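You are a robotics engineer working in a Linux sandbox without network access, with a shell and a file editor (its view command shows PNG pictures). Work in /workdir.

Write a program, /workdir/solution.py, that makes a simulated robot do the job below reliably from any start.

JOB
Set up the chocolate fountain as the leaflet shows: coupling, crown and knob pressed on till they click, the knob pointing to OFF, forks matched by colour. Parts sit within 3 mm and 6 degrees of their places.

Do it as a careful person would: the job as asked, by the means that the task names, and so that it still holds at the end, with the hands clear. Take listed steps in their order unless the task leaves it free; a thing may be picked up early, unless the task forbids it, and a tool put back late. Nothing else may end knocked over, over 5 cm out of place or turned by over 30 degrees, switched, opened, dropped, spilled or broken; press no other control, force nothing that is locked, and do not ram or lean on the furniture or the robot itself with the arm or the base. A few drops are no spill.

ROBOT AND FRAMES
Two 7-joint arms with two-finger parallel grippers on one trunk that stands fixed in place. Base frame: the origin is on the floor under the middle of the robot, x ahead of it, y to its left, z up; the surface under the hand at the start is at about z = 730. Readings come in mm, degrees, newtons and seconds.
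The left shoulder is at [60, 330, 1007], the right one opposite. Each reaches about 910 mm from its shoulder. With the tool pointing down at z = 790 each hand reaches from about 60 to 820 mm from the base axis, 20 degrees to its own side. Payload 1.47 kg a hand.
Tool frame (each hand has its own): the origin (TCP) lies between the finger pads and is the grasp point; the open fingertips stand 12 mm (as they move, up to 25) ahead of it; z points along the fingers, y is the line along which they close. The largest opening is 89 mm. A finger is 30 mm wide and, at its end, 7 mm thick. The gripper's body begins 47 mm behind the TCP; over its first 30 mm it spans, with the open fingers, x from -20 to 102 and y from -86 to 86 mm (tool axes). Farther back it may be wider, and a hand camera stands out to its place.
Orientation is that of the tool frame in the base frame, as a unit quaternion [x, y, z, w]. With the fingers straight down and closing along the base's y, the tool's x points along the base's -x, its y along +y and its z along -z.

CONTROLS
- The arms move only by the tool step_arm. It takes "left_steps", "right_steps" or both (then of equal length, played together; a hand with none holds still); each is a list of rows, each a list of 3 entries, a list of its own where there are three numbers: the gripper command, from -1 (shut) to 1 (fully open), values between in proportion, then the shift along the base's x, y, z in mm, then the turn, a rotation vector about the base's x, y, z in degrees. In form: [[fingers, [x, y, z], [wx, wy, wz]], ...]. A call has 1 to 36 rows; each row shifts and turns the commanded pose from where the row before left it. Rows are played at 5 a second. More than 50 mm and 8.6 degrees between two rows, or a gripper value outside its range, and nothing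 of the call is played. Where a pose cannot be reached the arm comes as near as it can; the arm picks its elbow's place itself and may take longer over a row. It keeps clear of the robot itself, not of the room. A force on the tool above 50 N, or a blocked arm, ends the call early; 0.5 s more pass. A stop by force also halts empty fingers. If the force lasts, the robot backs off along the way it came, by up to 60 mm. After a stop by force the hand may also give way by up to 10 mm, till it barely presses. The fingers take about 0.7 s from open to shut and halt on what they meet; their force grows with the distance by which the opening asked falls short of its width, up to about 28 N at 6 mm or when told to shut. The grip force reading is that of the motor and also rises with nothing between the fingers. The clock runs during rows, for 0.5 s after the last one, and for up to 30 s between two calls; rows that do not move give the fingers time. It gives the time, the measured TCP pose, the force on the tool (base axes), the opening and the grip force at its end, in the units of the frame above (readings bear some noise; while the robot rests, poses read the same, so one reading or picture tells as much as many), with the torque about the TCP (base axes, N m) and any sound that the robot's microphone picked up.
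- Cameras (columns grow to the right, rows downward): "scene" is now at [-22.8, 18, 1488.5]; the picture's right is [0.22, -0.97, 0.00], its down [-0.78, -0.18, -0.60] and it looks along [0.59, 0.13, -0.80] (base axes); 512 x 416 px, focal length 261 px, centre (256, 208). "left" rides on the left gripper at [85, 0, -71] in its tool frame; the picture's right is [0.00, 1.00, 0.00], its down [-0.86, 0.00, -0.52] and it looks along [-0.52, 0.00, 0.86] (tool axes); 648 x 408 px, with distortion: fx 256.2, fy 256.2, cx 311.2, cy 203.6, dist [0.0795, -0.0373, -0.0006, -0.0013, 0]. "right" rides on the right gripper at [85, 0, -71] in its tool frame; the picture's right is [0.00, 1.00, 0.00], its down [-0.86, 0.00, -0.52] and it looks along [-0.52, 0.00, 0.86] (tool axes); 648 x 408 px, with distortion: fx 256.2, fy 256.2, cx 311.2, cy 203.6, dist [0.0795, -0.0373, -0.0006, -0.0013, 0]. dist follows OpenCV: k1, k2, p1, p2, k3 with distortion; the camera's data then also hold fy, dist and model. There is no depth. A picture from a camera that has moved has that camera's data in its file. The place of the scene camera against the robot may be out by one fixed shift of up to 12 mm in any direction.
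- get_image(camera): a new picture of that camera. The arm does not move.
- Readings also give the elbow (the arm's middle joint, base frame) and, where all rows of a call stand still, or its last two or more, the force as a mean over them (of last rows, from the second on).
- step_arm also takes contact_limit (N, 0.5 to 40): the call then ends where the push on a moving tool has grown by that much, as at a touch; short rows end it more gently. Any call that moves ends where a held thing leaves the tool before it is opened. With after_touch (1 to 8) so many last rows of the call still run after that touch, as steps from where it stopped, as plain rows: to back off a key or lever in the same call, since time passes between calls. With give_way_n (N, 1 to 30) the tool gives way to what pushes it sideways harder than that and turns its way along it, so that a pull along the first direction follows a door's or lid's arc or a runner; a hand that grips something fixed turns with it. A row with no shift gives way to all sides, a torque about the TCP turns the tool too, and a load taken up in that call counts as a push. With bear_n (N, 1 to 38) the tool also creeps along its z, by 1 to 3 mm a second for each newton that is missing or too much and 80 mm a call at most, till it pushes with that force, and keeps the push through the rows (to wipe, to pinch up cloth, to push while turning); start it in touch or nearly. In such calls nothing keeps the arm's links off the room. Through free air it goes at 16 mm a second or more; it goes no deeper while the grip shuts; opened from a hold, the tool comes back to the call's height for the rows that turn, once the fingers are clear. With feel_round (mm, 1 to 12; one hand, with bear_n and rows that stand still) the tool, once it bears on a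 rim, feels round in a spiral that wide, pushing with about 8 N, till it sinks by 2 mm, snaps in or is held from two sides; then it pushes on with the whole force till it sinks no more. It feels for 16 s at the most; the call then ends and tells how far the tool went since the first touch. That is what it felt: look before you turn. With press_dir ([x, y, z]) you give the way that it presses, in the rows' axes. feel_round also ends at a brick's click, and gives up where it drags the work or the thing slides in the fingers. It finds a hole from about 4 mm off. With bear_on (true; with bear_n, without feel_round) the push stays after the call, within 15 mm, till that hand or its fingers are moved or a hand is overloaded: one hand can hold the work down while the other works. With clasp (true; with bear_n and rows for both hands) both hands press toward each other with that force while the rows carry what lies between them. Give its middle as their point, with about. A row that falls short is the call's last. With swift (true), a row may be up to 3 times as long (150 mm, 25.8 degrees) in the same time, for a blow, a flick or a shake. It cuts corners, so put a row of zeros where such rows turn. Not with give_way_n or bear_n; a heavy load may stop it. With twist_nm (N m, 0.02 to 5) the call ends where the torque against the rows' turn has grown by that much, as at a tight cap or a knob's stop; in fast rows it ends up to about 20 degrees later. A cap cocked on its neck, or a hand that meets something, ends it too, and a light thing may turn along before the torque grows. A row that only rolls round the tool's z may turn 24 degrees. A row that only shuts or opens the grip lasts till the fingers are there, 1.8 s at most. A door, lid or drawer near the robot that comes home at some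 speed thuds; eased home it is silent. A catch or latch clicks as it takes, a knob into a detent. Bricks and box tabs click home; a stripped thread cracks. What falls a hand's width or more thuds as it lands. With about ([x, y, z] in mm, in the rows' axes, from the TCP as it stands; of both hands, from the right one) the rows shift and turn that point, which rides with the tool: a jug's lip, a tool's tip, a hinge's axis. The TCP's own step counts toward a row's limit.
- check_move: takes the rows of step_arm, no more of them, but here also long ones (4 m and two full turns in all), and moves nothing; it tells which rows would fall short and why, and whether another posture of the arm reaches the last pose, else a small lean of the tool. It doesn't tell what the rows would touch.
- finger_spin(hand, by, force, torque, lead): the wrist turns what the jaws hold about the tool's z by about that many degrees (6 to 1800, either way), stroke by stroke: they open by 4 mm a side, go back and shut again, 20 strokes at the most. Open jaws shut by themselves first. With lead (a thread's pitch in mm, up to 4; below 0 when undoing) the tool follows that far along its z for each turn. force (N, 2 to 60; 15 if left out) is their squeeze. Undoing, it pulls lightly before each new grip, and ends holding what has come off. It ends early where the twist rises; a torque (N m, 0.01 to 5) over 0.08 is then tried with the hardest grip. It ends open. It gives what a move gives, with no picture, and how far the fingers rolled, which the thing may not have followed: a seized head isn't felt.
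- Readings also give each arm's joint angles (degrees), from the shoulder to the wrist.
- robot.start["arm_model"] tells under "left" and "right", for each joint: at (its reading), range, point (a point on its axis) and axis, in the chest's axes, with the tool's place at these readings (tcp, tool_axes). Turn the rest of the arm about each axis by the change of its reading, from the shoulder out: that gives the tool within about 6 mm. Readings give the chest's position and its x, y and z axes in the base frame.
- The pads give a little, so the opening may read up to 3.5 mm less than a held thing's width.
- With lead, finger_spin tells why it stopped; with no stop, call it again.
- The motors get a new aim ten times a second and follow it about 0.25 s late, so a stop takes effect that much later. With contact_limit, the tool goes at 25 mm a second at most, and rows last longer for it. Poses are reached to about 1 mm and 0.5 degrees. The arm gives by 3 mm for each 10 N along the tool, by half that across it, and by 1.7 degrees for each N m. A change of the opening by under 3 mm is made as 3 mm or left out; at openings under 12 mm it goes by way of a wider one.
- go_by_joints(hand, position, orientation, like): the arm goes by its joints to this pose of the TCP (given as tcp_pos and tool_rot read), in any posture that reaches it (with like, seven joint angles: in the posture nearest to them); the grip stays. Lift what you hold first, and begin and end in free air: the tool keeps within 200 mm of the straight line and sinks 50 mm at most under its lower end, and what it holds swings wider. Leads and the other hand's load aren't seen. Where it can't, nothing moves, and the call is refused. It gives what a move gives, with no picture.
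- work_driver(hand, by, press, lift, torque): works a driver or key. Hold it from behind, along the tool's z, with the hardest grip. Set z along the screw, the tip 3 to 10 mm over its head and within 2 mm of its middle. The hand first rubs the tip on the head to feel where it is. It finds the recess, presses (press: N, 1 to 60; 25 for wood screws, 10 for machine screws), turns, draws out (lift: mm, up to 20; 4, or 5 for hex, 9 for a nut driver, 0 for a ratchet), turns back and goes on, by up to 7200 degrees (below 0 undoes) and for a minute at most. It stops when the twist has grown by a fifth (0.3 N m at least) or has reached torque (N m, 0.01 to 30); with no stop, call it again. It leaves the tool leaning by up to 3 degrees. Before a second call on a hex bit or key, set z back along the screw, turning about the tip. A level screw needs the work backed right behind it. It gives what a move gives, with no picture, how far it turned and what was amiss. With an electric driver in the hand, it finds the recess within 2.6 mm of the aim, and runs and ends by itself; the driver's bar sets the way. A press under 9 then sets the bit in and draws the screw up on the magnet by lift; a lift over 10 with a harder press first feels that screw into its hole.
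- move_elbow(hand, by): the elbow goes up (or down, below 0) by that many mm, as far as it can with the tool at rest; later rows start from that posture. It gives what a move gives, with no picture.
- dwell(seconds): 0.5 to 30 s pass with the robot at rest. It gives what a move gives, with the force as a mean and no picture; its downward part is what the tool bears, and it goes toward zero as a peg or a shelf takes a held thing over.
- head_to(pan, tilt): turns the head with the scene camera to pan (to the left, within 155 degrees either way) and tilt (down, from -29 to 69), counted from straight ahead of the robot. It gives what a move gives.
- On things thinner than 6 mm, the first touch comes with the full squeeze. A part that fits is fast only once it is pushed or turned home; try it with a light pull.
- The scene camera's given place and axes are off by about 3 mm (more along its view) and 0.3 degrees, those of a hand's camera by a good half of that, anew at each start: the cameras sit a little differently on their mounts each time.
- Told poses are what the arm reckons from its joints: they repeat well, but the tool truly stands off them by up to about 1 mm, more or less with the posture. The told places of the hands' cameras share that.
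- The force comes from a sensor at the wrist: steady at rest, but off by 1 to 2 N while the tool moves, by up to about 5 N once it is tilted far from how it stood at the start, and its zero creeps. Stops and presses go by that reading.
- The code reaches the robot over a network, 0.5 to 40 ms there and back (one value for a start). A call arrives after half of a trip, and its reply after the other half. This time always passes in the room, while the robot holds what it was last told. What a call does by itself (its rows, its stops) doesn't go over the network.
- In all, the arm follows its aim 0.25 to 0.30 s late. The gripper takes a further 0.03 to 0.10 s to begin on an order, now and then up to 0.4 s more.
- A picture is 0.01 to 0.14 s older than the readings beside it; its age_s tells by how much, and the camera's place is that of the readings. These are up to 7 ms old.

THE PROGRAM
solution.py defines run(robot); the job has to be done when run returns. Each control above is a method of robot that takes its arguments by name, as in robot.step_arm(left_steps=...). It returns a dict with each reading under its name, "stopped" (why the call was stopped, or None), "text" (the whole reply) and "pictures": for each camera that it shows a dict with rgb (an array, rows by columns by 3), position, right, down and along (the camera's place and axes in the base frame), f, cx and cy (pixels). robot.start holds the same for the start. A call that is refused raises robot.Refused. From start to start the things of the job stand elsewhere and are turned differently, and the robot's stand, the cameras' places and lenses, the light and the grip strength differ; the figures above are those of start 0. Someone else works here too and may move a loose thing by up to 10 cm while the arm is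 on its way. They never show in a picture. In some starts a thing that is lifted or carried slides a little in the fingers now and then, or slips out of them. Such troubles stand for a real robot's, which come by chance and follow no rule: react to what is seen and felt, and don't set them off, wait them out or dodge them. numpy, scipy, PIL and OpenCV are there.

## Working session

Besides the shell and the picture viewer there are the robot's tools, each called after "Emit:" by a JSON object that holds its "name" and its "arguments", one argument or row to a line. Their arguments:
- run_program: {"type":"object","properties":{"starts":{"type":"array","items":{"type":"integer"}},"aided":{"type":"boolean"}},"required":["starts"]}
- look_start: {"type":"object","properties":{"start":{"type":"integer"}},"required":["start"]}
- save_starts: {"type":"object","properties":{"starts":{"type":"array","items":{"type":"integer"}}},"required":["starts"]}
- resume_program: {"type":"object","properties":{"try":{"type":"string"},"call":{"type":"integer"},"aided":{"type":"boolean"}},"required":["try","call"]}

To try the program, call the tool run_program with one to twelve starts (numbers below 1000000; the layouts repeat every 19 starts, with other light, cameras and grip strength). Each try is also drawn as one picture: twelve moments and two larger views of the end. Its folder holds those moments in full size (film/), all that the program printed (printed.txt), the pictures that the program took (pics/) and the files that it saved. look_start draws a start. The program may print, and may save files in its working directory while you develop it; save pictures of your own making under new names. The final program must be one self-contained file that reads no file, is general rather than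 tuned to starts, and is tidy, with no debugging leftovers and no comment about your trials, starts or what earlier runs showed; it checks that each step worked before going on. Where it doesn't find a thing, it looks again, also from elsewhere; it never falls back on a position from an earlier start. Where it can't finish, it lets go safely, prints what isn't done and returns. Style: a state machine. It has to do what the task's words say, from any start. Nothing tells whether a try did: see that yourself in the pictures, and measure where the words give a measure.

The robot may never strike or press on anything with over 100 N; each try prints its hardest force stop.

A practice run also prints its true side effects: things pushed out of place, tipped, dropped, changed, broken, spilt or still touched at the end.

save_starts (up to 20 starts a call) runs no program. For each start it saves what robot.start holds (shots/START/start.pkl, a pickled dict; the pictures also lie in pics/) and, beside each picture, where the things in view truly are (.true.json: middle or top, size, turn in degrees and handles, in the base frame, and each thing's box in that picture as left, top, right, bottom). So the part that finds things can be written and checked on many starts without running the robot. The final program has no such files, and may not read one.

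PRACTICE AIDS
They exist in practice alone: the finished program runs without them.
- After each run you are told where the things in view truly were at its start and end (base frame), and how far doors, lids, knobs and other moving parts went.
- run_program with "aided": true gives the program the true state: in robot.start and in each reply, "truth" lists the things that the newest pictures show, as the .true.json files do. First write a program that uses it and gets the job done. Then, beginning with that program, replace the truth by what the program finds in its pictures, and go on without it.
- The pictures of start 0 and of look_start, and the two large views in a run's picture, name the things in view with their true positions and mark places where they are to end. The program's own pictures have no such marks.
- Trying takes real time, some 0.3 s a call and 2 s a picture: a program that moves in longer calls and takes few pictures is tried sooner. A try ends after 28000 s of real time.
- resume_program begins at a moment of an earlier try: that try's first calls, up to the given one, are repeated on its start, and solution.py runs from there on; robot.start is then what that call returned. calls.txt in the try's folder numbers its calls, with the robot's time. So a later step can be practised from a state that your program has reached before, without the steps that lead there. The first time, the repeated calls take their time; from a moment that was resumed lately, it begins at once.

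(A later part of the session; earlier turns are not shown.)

```bash
cd /workdir && ls && cat build.sh && wc -l src/*.py && cat src/a_shapes.py
```

```text
build.sh
dev
pics
runs
shots
solution.py
src
start0
tmp
#!/bin/bash
# build.sh [dev [drop-probability [folder:snapshot[:last part]]]] : joins the modules into solution.py
cd /workdir; cat src/*.py > solution.py
[ "$1" = dev ] && sed -e "s/^_DROP = .*/_DROP = ${2:-0.0}/" -e "s/^_RESUME = .*/_RESUME = '$3'/" dev/hooks.py >> solution.py
python3 -c "import ast;ast.parse(open('solution.py').read())" && wc -l solution.py
   409 src/a_shapes.py
   533 src/b_vision.py
   182 src/c_table.py
   372 src/d_arm.py
   189 src/e_plan.py
   438 src/f_job.py
  2123 total
"""Sets up the chocolate fountain as its leaflet shows.

The hand cameras find each part by fitting its known shape to the edges in the pictures.
A state machine takes the parts in the leaflet's order through the states
FIND, PICK, CARRY, SEAT, PRESS and CHECK, and goes back to FIND when a step has failed.
Lengths are in mm, angles in degrees, forces in N.
"""
import re
from contextlib import suppress
from dataclasses import dataclass, field
from enum import Enum, auto
from functools import cache, cached_property
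from itertools import permutations, product

import cv2
import numpy as np
from scipy.spatial.transform import Rotation

UP = np.array([0.0, 0.0, 1.0])
TABLE = 730.0
BOARD_HEIGHT = 10.0
LYING, OVERTURNED = 60.0, 150.0  # the tilts from which a part lies on its side or on its top


# ---------------------------------------------------------------- poses

def unit(v):
    v = np.asarray(v, float)
    return v / (np.linalg.norm(v, axis=-1, keepdims=True) + 1e-12)


def turn(axis, degrees):
    return Rotation.from_rotvec(unit(axis) * degrees, degrees=True).as_matrix()


def yaw(degrees):
    return turn(UP, degrees)


def pitch(degrees):
    return turn([0, 1, 0], degrees)


def angle_between(a, b):
    return np.degrees(np.arccos(np.clip(unit(a) @ unit(b), -1, 1)))


def turn_onto(a, b):
    """The shortest turn that takes direction a to direction b."""
    axis = np.cross(unit(a), unit(b))
    return turn(axis if np.linalg.norm(axis) > 1e-9 else [0, 1, 0], angle_between(a, b))


def heading(v):
    return np.degrees(np.arctan2(v[1], v[0]))


def wrap(degrees):
    return (degrees + 180) % 360 - 180


class Pose:
    """A place p and axes R. Calling it takes points from its own frame to the outer one."""

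    def __init__(self, p=(0, 0, 0), R=None):
        self.p = np.array(p, float)
        self.R = np.eye(3) if R is None else R

    def __call__(self, points):
        return np.asarray(points, float) @ self.R.T + self.p

    def __matmul__(self, other):
        return Pose(self(other.p), self.R @ other.R)

    def local(self, points):
        return (np.asarray(points, float) - self.p) @ self.R

    def inverse(self):
        return Pose(-self.p @ self.R, self.R.T)

    def shifted(self, by):
        return Pose(self.p + by, self.R)

    def turned(self, R, about):
        return Pose(about + R @ (self.p - about), R @ self.R)

    @property
    def axis(self):
        return self.R[:, 2]

    @property
    def tilt(self):
        return angle_between(self.axis, UP)


# ---------------------------------------------------------------- shapes

class Shape:
    """What fitting and planning ask of a solid, all in the solid's own frame."""

    middle = np.zeros(3)
    reach = 0.0

    def distance(self, points):
        """Signed distance from each point to the surface."""
        raise NotImplementedError

    def edges(self, eye):
        """Points, tangents and weights of the edges that face the eye."""
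        raise NotImplementedError

    def tops(self, pose, places):
        """The level of the posed solid's top over each place; far below where there is none."""
        points = places * [1, 1, 0] + UP * (pose(self.middle)[2] + self.reach)
        for _ in range(30):
            points[:, 2] -= np.maximum(self.distance(pose.local(points)), 0)
        return points[:, 2]

    def hides(self, points, eye):
        """For each point, whether the solid stands between it and the eye."""
        ray = unit(eye - points)
        nearest = ((self.middle - points) * ray).sum(1)
        miss = np.linalg.norm(points + nearest[:, None] * ray - self.middle, axis=1)
        near = np.flatnonzero((miss < self.reach) & (nearest > -self.reach))
        hidden = np.zeros(len(points), bool)
        travelled = np.maximum(nearest[near] - self.reach, 1.2)
        for _ in range(30):
            if not len(near):
                break
            gap = self.distance(points[near] + travelled[:, None] * ray[near])
            hidden[near[gap < -0.3]] = True
            travelled = travelled + np.maximum(gap, 1.2)
            going = (gap >= -0.3) & (travelled < nearest[near] + self.reach)
            near, travelled = near[going], travelled[going]
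        return hidden


class Lathe(Shape):
    """A solid of revolution about z, given by its (radius, height) section, anticlockwise."""

    CELL, MARGIN = 0.25, 12.0
    EDGE_POINTS, FACE_POINTS = 40, 12

    def __init__(self, *section):
        self.section = np.array(section, float)
        self.radius, self.height = self.section.max(0)
        self.middle = UP * self.height / 2
        self.reach = np.hypot(self.radius, self.height / 2)
        self.sides = np.roll(self.section, -1, 0) - self.section
        self.normals = unit(self.sides[:, ::-1] * [1, -1])

    @cached_property
    def distances(self):
        width = int((self.radius + self.MARGIN) / self.CELL)
        solid = np.zeros((int((self.height + 2 * self.MARGIN) / self.CELL), 2 * width), np.uint8)
        for side in (1, -1):
            corners = (self.section * [side, 1] + [0, self.MARGIN]) / self.CELL + [width, 0]
            cv2.fillPoly(solid, [np.round(corners).astype(np.int32)], 1)
        outside, inside = (cv2.distanceTransform(m, cv2.DIST_L2, 5) for m in (1 - solid, solid))
        return (outside - np.maximum(inside - 1, 0))[:, width:] * self.CELL

    def distance(self, points):
        rows, columns = self.distances.shape
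        r = np.hypot(points[..., 0], points[..., 1]) / self.CELL
        z = (points[..., 2] + self.MARGIN) / self.CELL
        i, j = np.clip(z, 0, rows - 1), np.minimum(r, columns - 1)
        beyond = np.hypot(z - i, r - j) * self.CELL
        return self.distances[(i + 0.5).astype(int), (j + 0.5).astype(int)] + beyond

    @cached_property
    def rims(self):
        """Points on the circular edges, their tangents and the normals of the faces at either side."""
        rows = []
        for k, (r, z) in enumerate(self.section):
            if r > 0:
                count = int(np.clip(2.2 * r, 12, 64))
                a = (np.arange(count) + k / 3) * 2 * np.pi / count
                out = np.c_[np.cos(a), np.sin(a), 0 * a]
                faces = [n[0] * out + n[1] * UP for n in self.normals[[k - 1, k]]]
                rows.append([r * out + z * UP, np.cross(UP, out), *faces])
        return [np.vstack(column) for column in zip(*rows)]

    def edges(self, eye):
        points, tangents, before, after = self.rims
        front = [(face * (eye - points)).sum(1) > 0 for face in (before, after)]
        crease = np.clip(1.5 * (1 - (before * after).sum(1)), 0, 1) / 2
        weights = np.where(front[0] != front[1], 1.0, front[0] * crease)
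        parts = [(points, tangents, weights)]
        bearing, away = np.arctan2(eye[1], eye[0]), np.hypot(eye[0], eye[1]) + 1e-9
        for (r, z), side, (outward, upward) in zip(self.section, self.sides, self.normals):
            cosine = (r - upward * (eye[2] - z) / max(outward, 1e-9)) / away
            if outward > 0.1 and abs(cosine) < 1:
                for a in bearing + np.arccos(cosine) * np.array([1, -1]):
                    out = np.array([np.cos(a), np.sin(a), 0])
                    start, run = r * out + z * UP, side[0] * out + side[1] * UP
                    across = np.linalg.norm(np.cross(run, unit(eye - start)))
                    parts.append(line(start, start + run, int(across / 2.5)))
        return joined(parts)

    @cached_property
    def skin(self):
        """Evenly spread surface points and their normals."""
        area = np.cumsum(np.linalg.norm(self.sides, axis=1) * (self.section + self.sides / 2)[:, 0])
        share = np.interp((np.arange(400) + 0.5) / 400, np.r_[0, area / area[-1]], np.arange(len(area) + 1))
        k = share.astype(int)
        r, z = (self.section[k] + (share - k)[:, None] * self.sides[k]).T
        a = 2.39996 * np.arange(len(k))
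        out = np.c_[np.cos(a), np.sin(a), 0 * a]
        return r[:, None] * out + z[:, None] * UP, self.normals[k, :1] * out + self.normals[k, 1:] * UP

    @cached_property
    def looks(self):
        """How it looks from 0, 5, ... 180 degrees off its axis toward x, counted from its middle.

        For each such eye, as columns: points on the visible edges, points a little along them, and points that face it.
        """
        looks = []
        for polar in range(0, 181, 5):
            eye = self.middle + 280 * pitch(polar)[:, 2]
            (points, tangents, weights), (skin, normals) = self.edges(eye), self.skin
            facing = np.maximum((normals * unit(eye - skin)).sum(1), 0) ** 4
            rim = drawn(weights * ~self.hides(points, eye), self.EDGE_POINTS)
            face = drawn(facing * ~self.hides(skin, eye), self.FACE_POINTS)
            rows = np.vstack([points[rim], points[rim] + tangents[rim], skin[face]]) - self.middle
            looks.append(np.vstack([rows.T, np.ones(len(rows))]))
        return np.array(looks, np.float32)

    @cached_property
    def lying_tilts(self):
        """The tilts at which the solid can lie on its side: along the long sides of its hull."""
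        hull = cv2.convexHull(self.section.astype(np.float32))[:, 0]
        sides = np.roll(hull, -1, 0) - hull
        return [90 - np.degrees(np.arctan2(dr, dz)) for dr, dz in sides if dz > 0.3 * self.height]

    def lowest(self, R):
        """The point that is lowest when the solid is turned by R."""
        points = np.outer(self.section[:, 0], -unit(R[2] * [1, 1, 0])) + np.outer(self.section[:, 1], UP)
        return points[(points @ R[2]).argmin()]

    def resting(self, middle, R, level):
        """The pose with its middle over the given one and its lowest point at the level."""
        return Pose([*(middle - R @ self.middle)[:2], level - R[2] @ self.lowest(R)], R)


class Block(Shape):
    """A box between two corners; only its top shows edges, short of the rounded corners."""

    def __init__(self, low, high):
        self.low, self.high = np.array(low, float), np.array(high, float)
        self.middle, self.half = (self.low + self.high) / 2, (self.high - self.low) / 2
        self.reach = np.linalg.norm(self.half)

    def distance(self, points):
        over = np.abs(points - self.middle) - self.half
        return np.linalg.norm(np.maximum(over, 0), axis=-1) + np.minimum(over.max(-1), 0)

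    def edges(self, eye):
        parts = []
        for k in (0, 1):
            along = np.eye(3)[1 - k] * max(self.half[1 - k] - 15, 5)
            for out in np.eye(3)[k] * [[1], [-1]]:
                top = self.middle + (out + UP) * self.half
                level = top - 2 * UP * self.half if out @ (eye - top) > 0 else top
                parts.append(line(level - along, level + along, int(self.half[1 - k] / 4)))
        return joined(parts)


class Group(Shape):
    """Several solids, each at its own place."""

    def __init__(self, *members):
        self.members = [(shape, np.array(place, float)) for shape, place in members]
        self.middle = self.members[0][0].middle + self.members[0][1]
        self.reach = max(np.linalg.norm(s.middle + p - self.middle) + s.reach for s, p in self.members)

    def distance(self, points):
        return np.min([shape.distance(points - place) for shape, place in self.members], axis=0)

    def edges(self, eye):
        found = [(shape.edges(eye - place), place) for shape, place in self.members]
        return joined([(points + place, *rest) for (points, *rest), place in found])

    def hides(self, points, eye):
        return np.any([shape.hides(points - place, eye - place) for shape, place in self.members], axis=0)


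def line(start, end, count):
    start, end = np.array(start, float), np.array(end, float)
    points = start + (np.arange(count)[:, None] + 0.5) / max(count, 1) * (end - start)
    return points, np.tile(unit(end - start), (count, 1)), np.ones(count)


def drawn(weights, count):
    """So many indices, spread evenly by weight."""
    return np.searchsorted(np.cumsum(weights), (np.arange(count) + 0.5) / count * weights.sum())


def joined(parts):
    points, tangents, weights = (np.concatenate(column) for column in zip(*parts))
    return points[weights > 0.1], tangents[weights > 0.1], weights[weights > 0.1]


# ---------------------------------------------------------------- the things of the job

def tier(rim, collar):
    knee = (rim + collar) / 2 + 1
    return Lathe((collar - 4, 15), (knee, 9), (rim - 2, 0), (rim, 0), (rim, 2.5), (knee, 13), (collar, 18),
                 (collar, 26), (collar - 4, 26))


CUP = Lathe((0, 0), (23, 0), (27.5, 37), (24.8, 37), (24, 28), (0, 28))
FORK = Lathe((0, 0), (1.5, 0), (1.5, 73), (3, 73), (6, 80), (6, 117), (4, 121), (0, 121))
HANDLE = (74, 121)               # the coloured stretch of a fork
FORK_LYING = 88                  # its tilt on a level top
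TUBE = Lathe((4.5, 20), (8, 20), (8, 62), (9.5, 62), (9.5, 72), (8, 72), (4.5, 67))
TUBES = [(12, 130), (50, 96), (50, -96), (12, -130)]
WELLS = [(-61.6, 113.3), (-61.6, -113.3)]
STEM = (-93, 0)
PEG = (0, -95, 0)                # where the auger stands on its board
RACK = 130                       # how far back on their board the forks stand
FORK_COLOURS = ("green", "blue", "yellow", "red")

# The base's frame stands on the table under the drive shaft: x to the back, y to the left.
BASE = Group((Block((-115, -150, 0), (70, 150, 20)), (0, 0, 0)),
             (Lathe((0, 20), (52, 20), (52, 66), (41, 66), (38.5, 63.5), (38.5, 60), (3.7, 60), (3.7, 72), (0, 72)),
              (0, 0, 0)),
             (Lathe((0, 20), (3, 20), (3, 31), (0, 31)), (*STEM, 0)),
             *[(Lathe((0, 19), (24.6, 19), (24.6, 20), (0, 20)), (*well, 0)) for well in WELLS],
             *[(TUBE, (*tube, 0)) for tube in TUBES])
TIER_BOARD = Group((Block((-155, -130, 0), (155, 130, BOARD_HEIGHT)), (0, 0, 0)))
FORK_BOARD = Group((Block((-155, -125, 0), (155, 125, BOARD_HEIGHT)), (0, 0, 0)),
                   (Block((-15, -112, 0), (15, 112, 40)), (RACK, 0, BOARD_HEIGHT)))
LEAFLET = Block((0, -225, 0), (100, 225, 335))


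@dataclass(eq=False)
class Part:
    name: str
    shape: Lathe
    colour: str
    bands: list                  # where it may be gripped: lowest and highest level, and the width there
    seat: tuple                  # its origin when assembled, in the base's frame
    travel: float                # how far it slides down onto its seat
    press: tuple = None          # if it clicks on: the level of its top and the opening to press there with
    drag: float = 0.0            # the friction that it meets on the way down
    pose: Pose = None
    placed: bool = False
    host: "Part" = None          # for a fork that was in the way, the fork in whose tube it waits
    ghosts: list = field(default_factory=list)      # places where a close look didn't show it

    def lose(self, place):
        """Notes that the part isn't at the place where it seemed to be."""
        self.ghosts.append(place)
        self.pose = None

    @property
    def middle(self):
        return self.pose(self.shape.middle)

    @property
    def target(self):
        return (self.host or self).seat

    @property
    def lift(self):
        """How far it has to rise to be clear of what it stands on or in."""
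        return 62.0 if self.shape is FORK else 28.0

    @property
    def most_short(self):
        """How far above its seat it may be let go."""
        return self.travel / 2 if self.press else 2.0

    @property
    def most_left(self):
        """How far above its seat it may seem to stop without having caught on something."""
        return self.travel - 3 if self.press else 35.0 if self.shape is FORK else 6.0

    @property
    def most_off(self):
        """How far its middle may seem to be from its place; a fork leans in its tube."""
        return 6.0 if self.shape is FORK else 3.0


def parts_of_leaflet():
    """The parts in the order in which the leaflet puts them on."""
    knob = Lathe((0, 0), (14.4, 0), (14.4, 17), (13.6, 18), (0, 18))
    coupling = Lathe((0, 12), (4.2, 12), (4.2, 2), (6.3, 0), (10.5, 0), (10.5, 14), (3.6, 14), (3.6, 28), (0, 28))
    basin = Lathe((12, 0), (38, 0), (38, 6), (78, 27), (78, 39), (75, 39), (74, 29), (37, 9), (37, 4.5), (29, 4.5),
                  (29, 19), (26, 17), (26, 4.5), (12, 4.5))
    auger = Lathe((0, 0), (11, 0), (11, 100), (5, 100), (5, 106), (2.7, 112), (0, 112))
    tower = Lathe((14.5, 0), (25, 0), (25, 47), (22, 47), (22, 76), (19, 76), (19, 105), (16, 105), (16, 125),
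                  (12.5, 125), (12.5, 2))
    crown = Lathe((18.5, 0), (20, 0), (20, 9), (22.4, 9), (22.4, 18), (15, 18), (12, 15), (12, 9), (16.5, 9), (16.5, 2))
    return [
        Part("knob", knob, "white", [(0, 18, 28.8)], (*STEM, 20), 11, press=(18, 0)),
        Part("coupling", coupling, "black", [(0, 14, 21)], (0, 0, 60), 12, press=(28, 0), drag=8),
        Part("basin", basin, "steel", [(7, 19, 58)], (0, 0, 60), 28),
        Part("auger", auger, "white", [(55, 100, 22)], (0, 0, 74), 14),
        Part("tower", tower, "steel", [(105, 125, 32), (76, 105, 38)], (0, 0, 64.5), 122),
        Part("large tier", tier(58, 26.5), "steel", [(18, 26, 53)], (0, 0, 96.5), 93),
        Part("middle tier", tier(48, 23.5), "steel", [(18, 26, 47)], (0, 0, 125), 65),
        Part("small tier", tier(38, 20.5), "steel", [(18, 26, 41)], (0, 0, 153.5), 36),
        Part("crown", crown, "steel", [(9, 18, 44.8)], (0, 0, 181.5), 8, press=(18, 30)),
        Part("raspberries", CUP, "any", [(25, 37, 55)], (*WELLS[0], 9), 11),
        Part("marshmallows", CUP, "any", [(25, 37, 55)], (*WELLS[1], 9), 11),
        *[Part(f"{colour} fork", FORK, colour, [(82, 117, 12), (30, 72, 3)], None, 52) for colour in FORK_COLOURS],
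    ]
```

```bash
cd /workdir && cat src/b_vision.py
```

```text
# ---------------------------------------------------------------- pictures

CAMERA = np.array([85.0, 0.0, -71.0])


def fingertip(opening):
    """How far the fingertips stand ahead of the TCP; the fingers swing on 55 mm links."""
    return np.sqrt(55 ** 2 - (opening / 2 - 9) ** 2) - 30


def corners(x, y, z):
    return np.array(np.meshgrid(x, y, z), float).reshape(3, -1).T


@dataclass
class Calibration:
    """A hand camera's offset from its mount (camera axes) and how warm it shows wood."""
    shift: np.ndarray = field(default_factory=lambda: np.zeros(3))
    warmth: float = 0.6


class Picture:
    """A hand camera's picture, freed of lens distortion."""

    BINS = 8

    def __init__(self, data, tool, opening, calibration):
        self.tool, self.opening, self.calibration = tool, opening, calibration
        self.focal = np.array([data["f"], data.get("fy", data["f"])])
        self.centre = np.array([data["cx"], data["cy"]])
        axes = np.array([data["right"], data["down"], data["along"]], float).T
        self.camera = Pose(tool(CAMERA) + axes @ calibration.shift, axes)
        self.eye = self.camera.p
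        self.lens = np.array([[self.focal[0], 0, self.centre[0]], [0, self.focal[1], self.centre[1]], [0, 0, 1]])
        self.size = np.array(data["rgb"].shape[1::-1])
        u, v = cv2.initUndistortRectifyMap(self.lens, np.array(data.get("dist", [0] * 5), float), None, self.lens,
                                           tuple(self.size), cv2.CV_32FC1)
        self.valid = np.pad(((u > 2) & (v > 2) & (u < self.size[0] - 3) & (v < self.size[1] - 16))[2:-2, 2:-2], 2)
        sharp = cv2.remap(data["rgb"], u, v, cv2.INTER_CUBIC, borderMode=cv2.BORDER_REPLICATE)
        self.rgb = cv2.GaussianBlur(sharp.astype(np.float32), (0, 0), 0.6)

    def project(self, points):
        q = self.camera.local(points)
        return q[..., :2] / np.maximum(q[..., 2:], 1) * self.focal + self.centre

    def ray(self, pixels):
        flat = (np.asarray(pixels, float) - self.centre) / self.focal
        return unit(np.concatenate([flat, np.ones_like(flat[..., :1])], -1) @ self.camera.R.T)

    def on_level(self, pixels, height):
        ray = self.ray(pixels)
        return self.eye + ray * (height - self.eye[2]) / np.minimum(ray[..., 2:], -1e-3)

    def cells(self, pixels):
        return tuple(np.clip(pixels[..., k] + 0.5, 0, int(self.size[k]) - 1).astype(int) for k in (1, 0))

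    def at(self, layer, pixels):
        return layer[self.cells(pixels)]

    def share(self, colour, pixels):
        return self.at(self.colours[colour], pixels).astype(np.float32)

    @cached_property
    def fingers(self):
        """The pixels that the camera's own fingers cover."""
        mask = np.zeros(self.valid.shape, np.uint8)
        gap, tip = self.opening / 2, fingertip(self.opening)
        solids = [corners([-15, 16], [gap, gap + 7.5], [tip - 42, tip - 1]),
                  corners([-10, 9], [gap + 2, gap + 13], [tip - 45, tip - 7]),
                  np.vstack([corners([-16, 18], [gap + 4, gap + 14], [tip - 55, tip - 41]),
                             corners([-16, 16], [0.7 * gap + 5, 0.6 * gap + 48], [tip - 75, tip - 74])])]
        for solid in solids:
            for side in (1, -1):
                hull = cv2.convexHull(self.project(self.tool(solid * [1, side, 1])).astype(np.int32))
                cv2.fillConvexPoly(mask, hull, 1)
        return cv2.dilate(mask, np.ones((3, 3))) > 0

    def shows(self, points, others=()):
        """For each point, whether it is in the picture and behind neither a finger nor another thing."""
        pixels = self.project(points)
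        between = np.abs(self.tool.local(points)[..., 1]) < self.opening / 2 - 0.5
        seen = self.at(self.valid, pixels) & (between | ~self.at(self.fingers, pixels))
        for shape, pose in others:
            seen[seen] = ~shape.hides(pose.local(points[seen]), pose.local(self.eye))
        return seen

    @property
    def chroma(self):
        """Warmth (red against blue) and greenness (green against the other two) of each pixel."""
        r, g, b = np.log(cv2.GaussianBlur(self.rgb, (0, 0), 0.7) + 4).transpose(2, 0, 1)
        return r - b, g - (r + b) / 2

    @cached_property
    def colours(self):
        """For each colour, how well each pixel matches it, from 0 to 1."""
        warm, green = self.chroma
        warm = warm - (self.calibration.warmth - 0.55)
        wood = ramp(warm, 0.22, 0.40) * ramp(green, -0.25, -0.12) * ramp(green, 0.36, 0.24)
        light = self.rgb.mean(2) + 4
        light = light / np.percentile(light[wood > 0.5], 70) if (wood > 0.5).sum() > 500 else light / 110
        plain = (1 - wood) * ramp(np.abs(green), 0.3, 0.15) * ramp(warm, -0.5, -0.3)
        red = ramp(green, -0.2, -0.35) * ramp(warm, 0.2, 0.4)
        layers = dict(wood=wood, light=light, steel=plain, white=plain * ramp(light, 0.5, 0.9),
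                      black=np.maximum(plain * ramp(light, 0.8, 0.45), ramp(light, 0.3, 0.15)),
                      red=red, blue=ramp(warm, -0.55, -0.8), any=1 - wood,
                      yellow=ramp(green, 0.25, 0.4) * ramp(warm, 0.6, 0.9),
                      green=ramp(green, 0.25, 0.4) * ramp(warm, 0.4, 0.1))
        return {colour: layer.astype(np.float16) for colour, layer in layers.items()}

    @cached_property
    def edge_layers(self):
        """For each of BINS directions, how clear an edge across it lies within a pixel or so, from 0 to 255."""
        level = cv2.GaussianBlur(self.rgb.mean(2), (0, 0), 1.5) + 20
        du, dv = (cv2.Sobel(self.rgb, -1, *order, scale=1 / 8) / level[..., None] for order in ((1, 0), (0, 1)))
        a, b = (du * du - dv * dv).mean(2), 2 * (du * dv).mean(2)
        energy = np.hypot(a, b) + 1e-9
        layers = []
        for angle in np.arange(self.BINS) * 2 * np.pi / self.BINS:
            aligned = np.maximum((a * np.cos(angle) + b * np.sin(angle)) / energy, 0) ** 2
            layer = np.round(255 * aligned * clarity(np.sqrt(energy))).astype(np.uint8)
            layers.append(cv2.dilate(layer, cv2.getStructuringElement(cv2.MORPH_CROSS, (3, 3))))
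        return np.dstack(layers)

    def bins(self, directions):
        """The edge layer that belongs to each normal."""
        return np.round(np.arctan2(directions[..., 1], directions[..., 0]) / np.pi * self.BINS).astype(int) % self.BINS

    def new_edges(self, others):
        """The edge layers without the edges of the fingers and of known things."""
        known = np.zeros(self.edge_layers.shape, np.uint8)
        for shape, pose in others:
            _, pixels, normals, _ = self.outline(shape, pose)
            for near in (-1, 0, 1):
                known[(*self.cells(pixels), (self.bins(normals) + near) % self.BINS)] = 1
        return self.edge_layers * (1 - cv2.dilate(known, np.ones((5, 5)))) * (self.valid & ~self.fingers)[..., None]

    def nearest_edges(self, pixels, normals, span):
        """Offset along each normal to the likeliest edge within span pixels, and its clarity."""
        steps = np.arange(-span - 1, span + 1.1, 0.5)
        along = normals[:, ::-1] * [1, -1]
        grid = (pixels[:, None, None] + steps[:, None] * normals[:, None, None]
                + np.array([-1, 0, 1])[:, None, None] * along[:, None, None]).astype(np.float32)
        flat = grid.reshape(-1, len(steps), 2)
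        strip = cv2.remap(self.rgb, flat[..., 0], flat[..., 1], cv2.INTER_LINEAR, borderMode=cv2.BORDER_REPLICATE)
        strip = strip.reshape(len(pixels), 3, len(steps), 3).mean(1)
        slope = np.sqrt(((strip[:, 2:] - strip[:, :-2]) ** 2).mean(2))
        before, here, after = slope[:, :-2], slope[:, 1:-1], slope[:, 2:]
        clear = clarity(here / (strip[:, 2:-2].mean(2) + 20)) * ((here > before) & (here >= after))
        offsets = steps[2:-2] + 0.25 * (before - after) / np.minimum(before - 2 * here + after, -1e-6)
        chosen = np.arange(len(pixels)), (clear * np.sqrt(here) * np.exp(-(steps[2:-2] / span) ** 2)).argmax(1)
        return np.clip(offsets[chosen], -span, span), clear[chosen]

    def outline(self, shape, pose, others=()):
        """The visible edge points of a posed shape, their pixels, picture normals and weights."""
        eye = pose.local(self.eye)
        points, tangents, weights = shape.edges(eye)
        seen = self.shows(pose(points), others)
        seen[seen] = ~shape.hides(points[seen], eye)
        points, tangents = pose(points[seen]), tangents[seen] @ pose.R.T
        pixels = self.project(points)
        normals = unit(self.project(points + 0.1 * tangents) - pixels)[:, ::-1] * [1, -1]
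        return points, pixels, normals, weights[seen]


def ramp(x, zero, one):
    return np.clip((x - zero) / (one - zero), 0, 1)


def clarity(contrast):
    return contrast ** 2 / (contrast ** 2 + 0.045 ** 2)


def calibrate(pictures):
    """Finds where a camera truly sits from the outline of its open fingers, and its colour cast."""
    gap = pictures[0].opening / 2 + 0.5
    rims = [([11, gap, 11.1], [-11, gap, 11.1], 10), ([-14.9, gap, 7], [-14.9, gap, -20], 14),
            ([16, gap + 3.5, 10], [16, gap + 6.5, 10], 4), ([16, gap + 6.9, 10], [16, gap + 6.9, -2], 8)]
    points, tangents, _ = joined([line(np.multiply(a, [1, side, 1]), np.multiply(b, [1, side, 1]), count)
                                  for a, b, count in rims for side in (1, -1)])
    first = pictures[0]
    pixels = first.project(first.tool(points))
    normals = unit(first.project(first.tool(points + tangents)) - pixels)[:, ::-1] * [1, -1]
    inside = first.project(first.tool(np.outer(np.sign(points[:, 1]), [0, gap + 2, 0]) + [3, 0, 0]))
    normals *= np.sign(((pixels - inside) * normals).sum(1))[:, None]
    light = np.max([picture.rgb @ np.float32([1, 0, -0.7]) for picture in pictures], axis=0)
    slopes = [cv2.Sobel(light, -1, *order, scale=1 / 8) for order in ((1, 0), (0, 1))]
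    shift = np.zeros(3)
    for spread, blur in (([6, 6, 11], 1.5), ([1, 1, 2], 0.5), ([0.2, 0.2, 0.4], 0.5)):
        shifts = shift + corners(*(np.linspace(-s, s, 17) for s in spread))
        seen = first.project(first.tool(points) - (shifts @ first.camera.R.T)[:, None]).astype(np.float32)
        rise = sum(cv2.remap(cv2.GaussianBlur(slope, (0, 0), blur), seen[..., 0], seen[..., 1], cv2.INTER_CUBIC)
                   * normals[:, k] for k, slope in enumerate(slopes))
        shift = shifts[np.sqrt(np.maximum(rise, 0)).mean(1).argmax()]
    warm, green = np.concatenate([np.array(picture.chroma)[:, picture.valid] for picture in pictures], axis=1)
    return Calibration(shift, np.percentile(warm[(warm > 0.35) & (green > 0) & (green < 0.2)], 30))


# ---------------------------------------------------------------- fitting shapes to pictures

FREE = (20, 20, 20, 25, 25, 0.01)
STANDING = (20, 20, 0.5, 0.1, 0.1, 10)
GRIPPED, SLID = (3, 0.3, 0.4, 0.5, 1.5, 0.01), (3, 0.3, 3, 0.5, 5, 0.01)
COARSE, FINE = (6, 5, 4, 3, 2, 1.5, 1.5), (3, 2, 1.5, 1.5)


def best(*matches):
    """Of pairs of a rating and a pose, the best rated."""
    return max(matches, key=lambda match: match[0], default=(0, None))


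def fit(shape, pose, pictures, slack, spans=COARSE, others=(), axes=None, expected=None, level=None):
    """Moves a shape till its edges lie on those in the pictures.

    slack tells how far it is likely to lie from the expected pose: three shifts and three
    turns, along the given axes (its own if left out). With a level, it rests on that level.
    """
    expected = expected or pose
    axes = np.kron(np.eye(2), expected.R if axes is None else axes)
    stiffness = axes @ np.diag(np.r_[slack[:3], np.radians(slack[3:])] ** -2.0) @ axes.T
    for span in spans:
        pivot = pose(shape.middle)
        rows, gaps, trust = [], [], []
        for picture in pictures:
            points, pixels, normals, weights = picture.outline(shape, pose, others)
            if len(points) < 8:
                continue
            offsets, clear = picture.nearest_edges(pixels, normals, span)
            gain = np.stack([((picture.project(points + 0.1 * step) - pixels) * normals).sum(1) * 10
                             for step in np.eye(3)], axis=1)
            rows.append(np.hstack([gain, np.cross(points - pivot, gain)]))
            gaps.append(offsets)
            trust.append(weights * clear * min(1.0, 60 / weights.sum()))
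        if not rows:
            break
        if level is not None:
            foot = pose(shape.lowest(pose.R))
            rows.append([np.r_[UP, np.cross(foot - pivot, UP)] / 4])
            gaps.append([(level - foot[2]) / 4])
            trust.append([30.0])
        rows, gaps, trust = np.vstack(rows), np.concatenate(gaps), np.concatenate(trust)
        back = np.r_[expected(shape.middle) - pivot, Rotation.from_matrix(expected.R @ pose.R.T).as_rotvec()]
        step = np.zeros(6)
        for scale in (span, span / 2, span / 3):
            weighted = rows.T * trust / (1 + ((gaps - rows @ step) / scale) ** 2)
            step = np.linalg.solve(weighted @ rows + stiffness, weighted @ gaps + stiffness @ back)
        pose = pose.turned(Rotation.from_rotvec(step[3:]).as_matrix(), pivot).shifted(step[:3])
    return pose


def edge_support(shape, pose, pictures, others=()):
    """The share of a shape's visible edges that the pictures show, from 0 to 1."""
    found, total = 0.0, 6.0
    for picture in pictures:
        _, pixels, normals, weights = picture.outline(shape, pose, others)
        if len(pixels):
            offsets, clear = picture.nearest_edges(pixels, normals, 1.5)
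            found += weights @ (clear * np.exp(-(offsets / 1.2) ** 2))
            total += weights.sum()
    return found / total


def colour_support(shape, pose, colour, pictures, others=()):
    """The share of a shape's visible surface that has its colour; steel mirrors the table at its sides."""
    found, total = 0.0, 1.0
    points, normals = shape.skin
    for picture in pictures:
        eye = pose.local(picture.eye)
        facing = (normals * unit(eye - points)).sum(1)
        if colour == "steel":
            facing *= normals @ pose.R[2] > 0.5
        seen = (facing > 0.2) & picture.shows(pose(points), others) & ~shape.hides(points, eye)
        found += facing[seen] @ picture.share(colour, picture.project(pose(points[seen])))
        total += facing[seen].sum()
    return found / total


def surround_support(shape, pose, pictures, others=()):
    """The share of wood in a band round a shape's outline, where no known thing covers the table."""
    found, total = 6.0, 8.0
    for picture in pictures:
        pixels = picture.project(pose(shape.rims[0]))
        directions = unit(np.c_[np.cos(np.arange(24) * np.pi / 12), np.sin(np.arange(24) * np.pi / 12)])
        band = pixels[(pixels @ directions.T).argmax(0)] + 4 * directions
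        seen = picture.shows(picture.on_level(band, TABLE + BOARD_HEIGHT + 2), others)
        found += picture.share("wood", band)[seen].sum()
        total += seen.sum()
    return found / total


def fruit_share(pose, pictures):
    """How much of what a cup holds is red."""
    points = pose(corners(np.linspace(-13, 13, 6), np.linspace(-13, 13, 6), [35]))
    red = [picture.share("red", picture.project(points))[picture.shows(points)] for picture in pictures]
    return np.concatenate(red).sum() / max(sum(map(len, red)), 1)


def showing_top(pose, pictures):
    """Those pictures in which a part's top faces the camera."""
    return [picture for picture in pictures if angle_between(pose.axis, picture.eye - pose.p) < 72]


def along_mark(shape, pose, pictures):
    """The knob's pose, turned about its axis till its x runs along the red mark; None if no mark shows."""
    top = corners(*[np.arange(-13, 13.1, 0.5)] * 2, [shape.height])
    top = top[np.hypot(top[:, 0], top[:, 1]) < 12.5]
    red, pictures = np.zeros(len(top)), showing_top(pose, pictures)
    for picture in pictures:
        pixels = picture.project(pose(top)).astype(np.float32)[None]
        r, g, _ = cv2.remap(picture.rgb, pixels[..., 0], pixels[..., 1], cv2.INTER_LINEAR)[0].T
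        share = (r - g) / (r + 10)
        red += (share - np.median(share)) / len(pictures)
    if red.max() < 0.2:
        return None
    weights = np.maximum(red - 0.4 * red.max(), 0)
    middle = weights @ top[:, :2] / weights.sum()
    spread = top[:, :2] - middle
    along = np.linalg.eigh(spread.T * weights @ spread)[1][:, 1]
    return pose @ Pose(R=yaw(heading(along * np.sign(along @ middle))))


def along_handle(part, pose, pictures, others):
    """A fork's pose, slid along its axis till its handle lies where the pictures show its colour."""
    slides = np.arange(-35, 36)
    points = pose(np.outer(np.arange(HANDLE[0] + slides[0], HANDLE[1] + slides[-1]), UP))
    shares = np.array([picture.share(part.colour, picture.project(points)) for picture in pictures])
    seen = np.array([picture.shows(points, others) for picture in pictures])
    votes = (seen * (shares - shares.max(initial=0) / 3)).sum(0) * np.ones(len(points))
    return pose.shifted(pose.axis * slides[np.convolve(votes, np.ones(np.ptp(HANDLE)), "valid").argmax()])


def in_fingers(shape, pose, picture):
    """The pose of a held shape; it is taken to have slid down only if that fits clearly better."""
    axes = yaw(heading(picture.tool.R[:, 1]) - 90)
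    fits = [(1.17, fit(shape, pose, [picture], GRIPPED, axes=axes))]
    fits += [(1 - by / 150, fit(shape, pose.shifted(-UP * by), [picture], SLID, axes=axes)) for by in (0, 4, 9)]
    return best(*((bonus * edge_support(shape, found, [picture]), found) for bonus, found in fits))[1]


def likeness(part, pose, pictures, others=()):
    """How much the pictures look like the part at this pose, from 0 to 1."""
    rating = edge_support(part.shape, pose, pictures, others)
    rating *= np.sqrt(colour_support(part.shape, pose, part.colour, pictures, others))
    if part.shape is CUP and (fruit_share(pose, pictures) > 0.3) != (part.name == "raspberries"):
        rating *= 0.3
    if part.name == "knob" and not along_mark(part.shape, pose, pictures):
        rating *= 0.5 if showing_top(pose, pictures) else 0.85
    return rating * (0.85 if pose.tilt > OVERTURNED else 1)


# ---------------------------------------------------------------- searching

GRID = 4.0


def sweep(shape, R, places, picture):
    """For each place, the share of the shape's edges that the picture shows if it stands there."""
    ratings = np.zeros(len(places))
    cells = np.round(places[:, :2] / max(80, shape.reach)) @ [1000, 1]
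    for cell in np.unique(cells):
        members = np.flatnonzero(cells == cell)
        pose = Pose(places[members].mean(0), R)
        points, _, normals, weights = picture.outline(shape, pose)
        every = max(len(points) // 80, 1)
        points, normals, weights = points[::every], normals[::every], weights[::every]
        pixels = picture.project(points + (places[members] - pose.p)[:, None])
        found = picture.edge_layers[(*picture.cells(pixels), picture.bins(normals))]
        ratings[members] = found @ weights / (weights.sum() + 8) / 255
    return ratings


def peaks(ratings, places, apart, count):
    """Indices of the best rated places that lie some way from each other."""
    ratings, found = ratings.copy(), []
    while len(found) < count and len(ratings) and ratings.max() > 0:
        found.append(ratings.argmax())
        ratings[np.linalg.norm(places - places[found[-1]], axis=1) < apart] = 0
    return found


def places_in_view(picture, step, height, area):
    low, high = area
    places = corners(np.arange(low[0], high[0], step), np.arange(low[1], high[1], step), [height])
    return places[picture.at(picture.valid & ~picture.fingers, picture.project(places))]


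def find_base(pictures):
    """The base's pose, from pairs of coloured rings that lie as far apart as two of its tubes."""
    guesses = []
    for picture in pictures:
        rings = []
        for colour in ("red", "yellow", "green", "blue"):
            mask = (picture.colours[colour] > 0.5) & picture.valid & ~picture.fingers
            _, _, stats, centres = cv2.connectedComponentsWithStats(mask.astype(np.uint8))
            large = [k for k in np.argsort(-stats[:, 4])[1:5] if stats[k, 4] > 25]
            rings += [picture.on_level(centres[k], TABLE + 68)[:2] for k in large]
        for k, a in enumerate(rings):
            for b in rings[:k]:
                for c, d in ((np.array(c), np.array(d)) for c in TUBES for d in TUBES):
                    if np.linalg.norm(c - d) > 100 and abs(np.linalg.norm(a - b) - np.linalg.norm(c - d)) < 8:
                        R = yaw(heading(a - b) - heading(c - d))
                        pose = Pose(np.r_[(a + b) / 2 - R[:2, :2] @ (c + d) / 2, TABLE], R)
                        guesses.append((sweep(BASE, R, pose.p[None], picture)[0], pose))
    poses = [fit(BASE, pose, pictures, STANDING) for _, pose in sorted(guesses, key=lambda g: -g[0])[:5]]
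    return best(*((edge_support(BASE, pose, pictures), pose) for pose in poses))


def find_board(shape, pictures, area):
    """Ratings and poses for a board: its outline, with wood inside that is darker than the wood outside."""
    half = shape.members[0][0].half
    border = np.vstack([corners([-1, 1], np.linspace(-0.8, 0.8, 6), [0]), corners(np.linspace(-0.8, 0.8, 6), [-1, 1], [0])])
    outward = np.trunc(border)
    guesses = []
    for picture in pictures:
        places, darker = places_in_view(picture, 4, TABLE, area), 0.0
        for point, out in zip(border * half + UP * BOARD_HEIGHT, outward):
            inner, outer = (picture.project(places + point + out * by) for by in (-7, 14))
            darker += (picture.share("light", outer) > 1.15 * picture.share("light", inner)) * picture.share("wood", inner)
        places = places[darker > 0.45 * len(border)]
        if len(places):
            ratings = sweep(shape, np.eye(3), places, picture)
            guesses += [Pose(places[k]) for k in peaks(ratings, places, 30, 2)]
    poses = [fit(shape, pose, pictures, STANDING) for pose in guesses]
    return [(edge_support(shape, pose, pictures), pose) for pose in poses]


def forks_over(board, pictures):
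    """The share of the line over a board's rack in which the pictures show handles of forks."""
    places = board(corners([RACK], np.arange(-90, 91, 4), [110]))
    return sum(plan_view(pictures, colour, places)[0].mean() for colour in FORK_COLOURS)


def plan_view(pictures, layer, places):
    """The mean of a colour layer over the pictures that show each place, and whether any does."""
    total, views = 0.0, 0.0
    for picture in pictures:
        pixels = picture.project(places)
        seen = picture.at(picture.valid & ~picture.fingers, pixels)
        total, views = total + seen * picture.share(layer, pixels), views + seen
    return total / np.maximum(views, 1), views > 0


def box_sum(layer, radius):
    return cv2.boxFilter(layer.astype(np.float32), -1, (2 * int(radius / GRID) + 1,) * 2, normalize=False)


def resting_poses(shape, tops, cells):
    """The ways in which a shape can rest over these cells of a map of levels: rows of cell, level and axis."""
    points = shape.rims[0][::max(len(shape.rims[0]) // 70, 1)] - shape.middle
    margin = int(shape.reach / GRID) + 2
    tops = np.pad(tops, margin, mode="edge").astype(np.float32)
    steps = np.array([tops.shape[1], 1])
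    tilts = sorted({*range(0, 181, 15), *np.round(shape.lying_tilts)})
    rows = []
    for azimuth in range(0, 360, 15):
        turns, levels = [yaw(azimuth) @ pitch(tilt) for tilt in tilts], []
        for R in turns:
            under = np.vstack([points, shape.lowest(R) - shape.middle]) @ R.T
            reached = ((cells + margin) @ steps)[:, None] + np.round(under[:, :2] / GRID).astype(int) @ steps
            levels.append((tops.ravel()[reached] - under[:, 2].astype(np.float32)).max(1))
        levels = np.pad(levels, ((1, 1), (0, 0)), mode="reflect")
        steady = levels[1:-1] <= np.minimum(levels[:-2], levels[2:]) + 0.02 * shape.reach + 0.5
        steady[[0, -1]] = azimuth == 0
        rows += [np.c_[cells[where], level[where], np.tile(R[:, 2], (where.sum(), 1))].astype(np.float32)
                 for R, level, where in zip(turns, levels[1:-1], steady)]
    return np.vstack(rows)


class Finder:
    """Rates many rough poses of a part at once, each given as a row of its middle and its axis."""

    def __init__(self, part, pictures, others):
        self.part, self.pictures = part, pictures
        self.edges = [picture.new_edges(others) for picture in pictures]

    def rate(self, poses, blur):
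        """For each pose, by how much the pictures show its edges more than by chance, and its colour."""
        shape, count = self.part.shape, Lathe.EDGE_POINTS
        found, coloured, views = np.zeros((3, len(poses)))
        for picture, edges in zip(self.pictures, self.edges):
            seen = np.flatnonzero(picture.shows(poses[:, :3]))
            if not len(seen):
                continue
            pixels_wide = blur * picture.focal[0] / np.median(np.linalg.norm(poses[seen, :3] - picture.eye, axis=1))
            near, chance = cv2.GaussianBlur(edges, (0, 0), pixels_wide), cv2.blur(edges, (int(4 * pixels_wide + 11) | 1,) * 2)
            telling = near.astype(np.int16) - chance
            for batch in np.array_split(seen, len(seen) // 2000 + 1):
                middles, axes = poses[batch, :3], poses[batch, 3:]
                toward = unit(picture.eye - middles)
                across = unit(np.cross(axes, toward))
                polar = np.degrees(np.arccos(np.clip((axes * toward).sum(1), -1, 1)))
                frames = np.dstack([np.cross(across, axes), across, axes, middles - picture.eye])
                q = (picture.lens @ picture.camera.R.T @ frames).astype(np.float32) @ shape.looks[np.round(polar / 5).astype(int)]
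                rim, along, face = np.split((q[:, :2] / q[:, 2:]).transpose(0, 2, 1), [count, 2 * count], axis=1)
                bins = (picture.bins(along - rim) + picture.BINS // 2) % picture.BINS
                found[batch] += telling[(*picture.cells(rim), bins)].mean(1)
                coloured[batch] += picture.share(self.part.colour, face).mean(1)
            views[seen] += 1
        return found / (views + 0.5) * np.sqrt(coloured / np.maximum(views, 1))

    def likeliest(self, poses, count):
        """The likeliest few poses that come of these rough ones when they are shaken about."""
        shape, shake = self.part.shape, np.random.default_rng(0)
        lever = np.repeat([1, shape.reach / 2], 3)
        ratings = self.rate(poses, 1.2 + shape.reach / 40)
        top = np.argsort(-ratings)[:4000]
        poses = poses[top][peaks(ratings[top], poses[top] * lever, 6 + shape.reach / 8, 100)]
        for spread in (1.0, 0.6, 0.35) if len(poses) else []:
            tries = poses[:, None] + spread * shake.normal(size=(len(poses), 80, 6)) * [2, 2, 2, 0.08, 0.08, 0.08]
            tries[..., 3:] = unit(tries[..., 3:])
            tries[:, 0] = poses
            ratings = self.rate(tries.reshape(-1, 6), spread * (0.8 + shape.reach / 80)).reshape(len(poses), -1)
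            poses, ratings = tries[range(len(poses)), ratings.argmax(1)], ratings.max(1)
        guesses = []
        for k in peaks(ratings, poses * lever, 8 + shape.reach / 4, count) if len(poses) else []:
            R = turn_onto(UP, poses[k, 3:])
            guesses.append(Pose(poses[k, :3] - R @ shape.middle, R))
        return guesses


def settle(shape, guess, pictures, others, levels):
    """Fitted poses near a guess, each with a bonus that is higher if it touches one of the levels or is steady on it."""
    middle = guess(shape.middle)
    fits = [(0.94, fit(shape, guess, pictures, FREE, others=others))]
    tilt = min(0, FORK_LYING if shape is FORK else 180, key=lambda tilt: abs(tilt - guess.tilt))
    R = turn_onto(guess.axis, yaw(heading(guess.axis)) @ pitch(tilt)[:, 2]) @ guess.R
    bridging = shape is FORK and len(levels) > 1
    for level in levels:
        touching, steady = shape.resting(middle, guess.R, level), shape.resting(middle, R, level)
        if abs(touching(shape.middle) - middle)[2] < 8:
            fits.append((1.0, fit(shape, touching, pictures, FREE, others=others, level=level)))
        if abs(steady(shape.middle) - middle)[2] < 12 and abs(tilt - guess.tilt) < 25 and not bridging:
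            fits.append((1.08, fit(shape, steady, pictures, STANDING, others=others, axes=np.eye(3))))
    return fits
```

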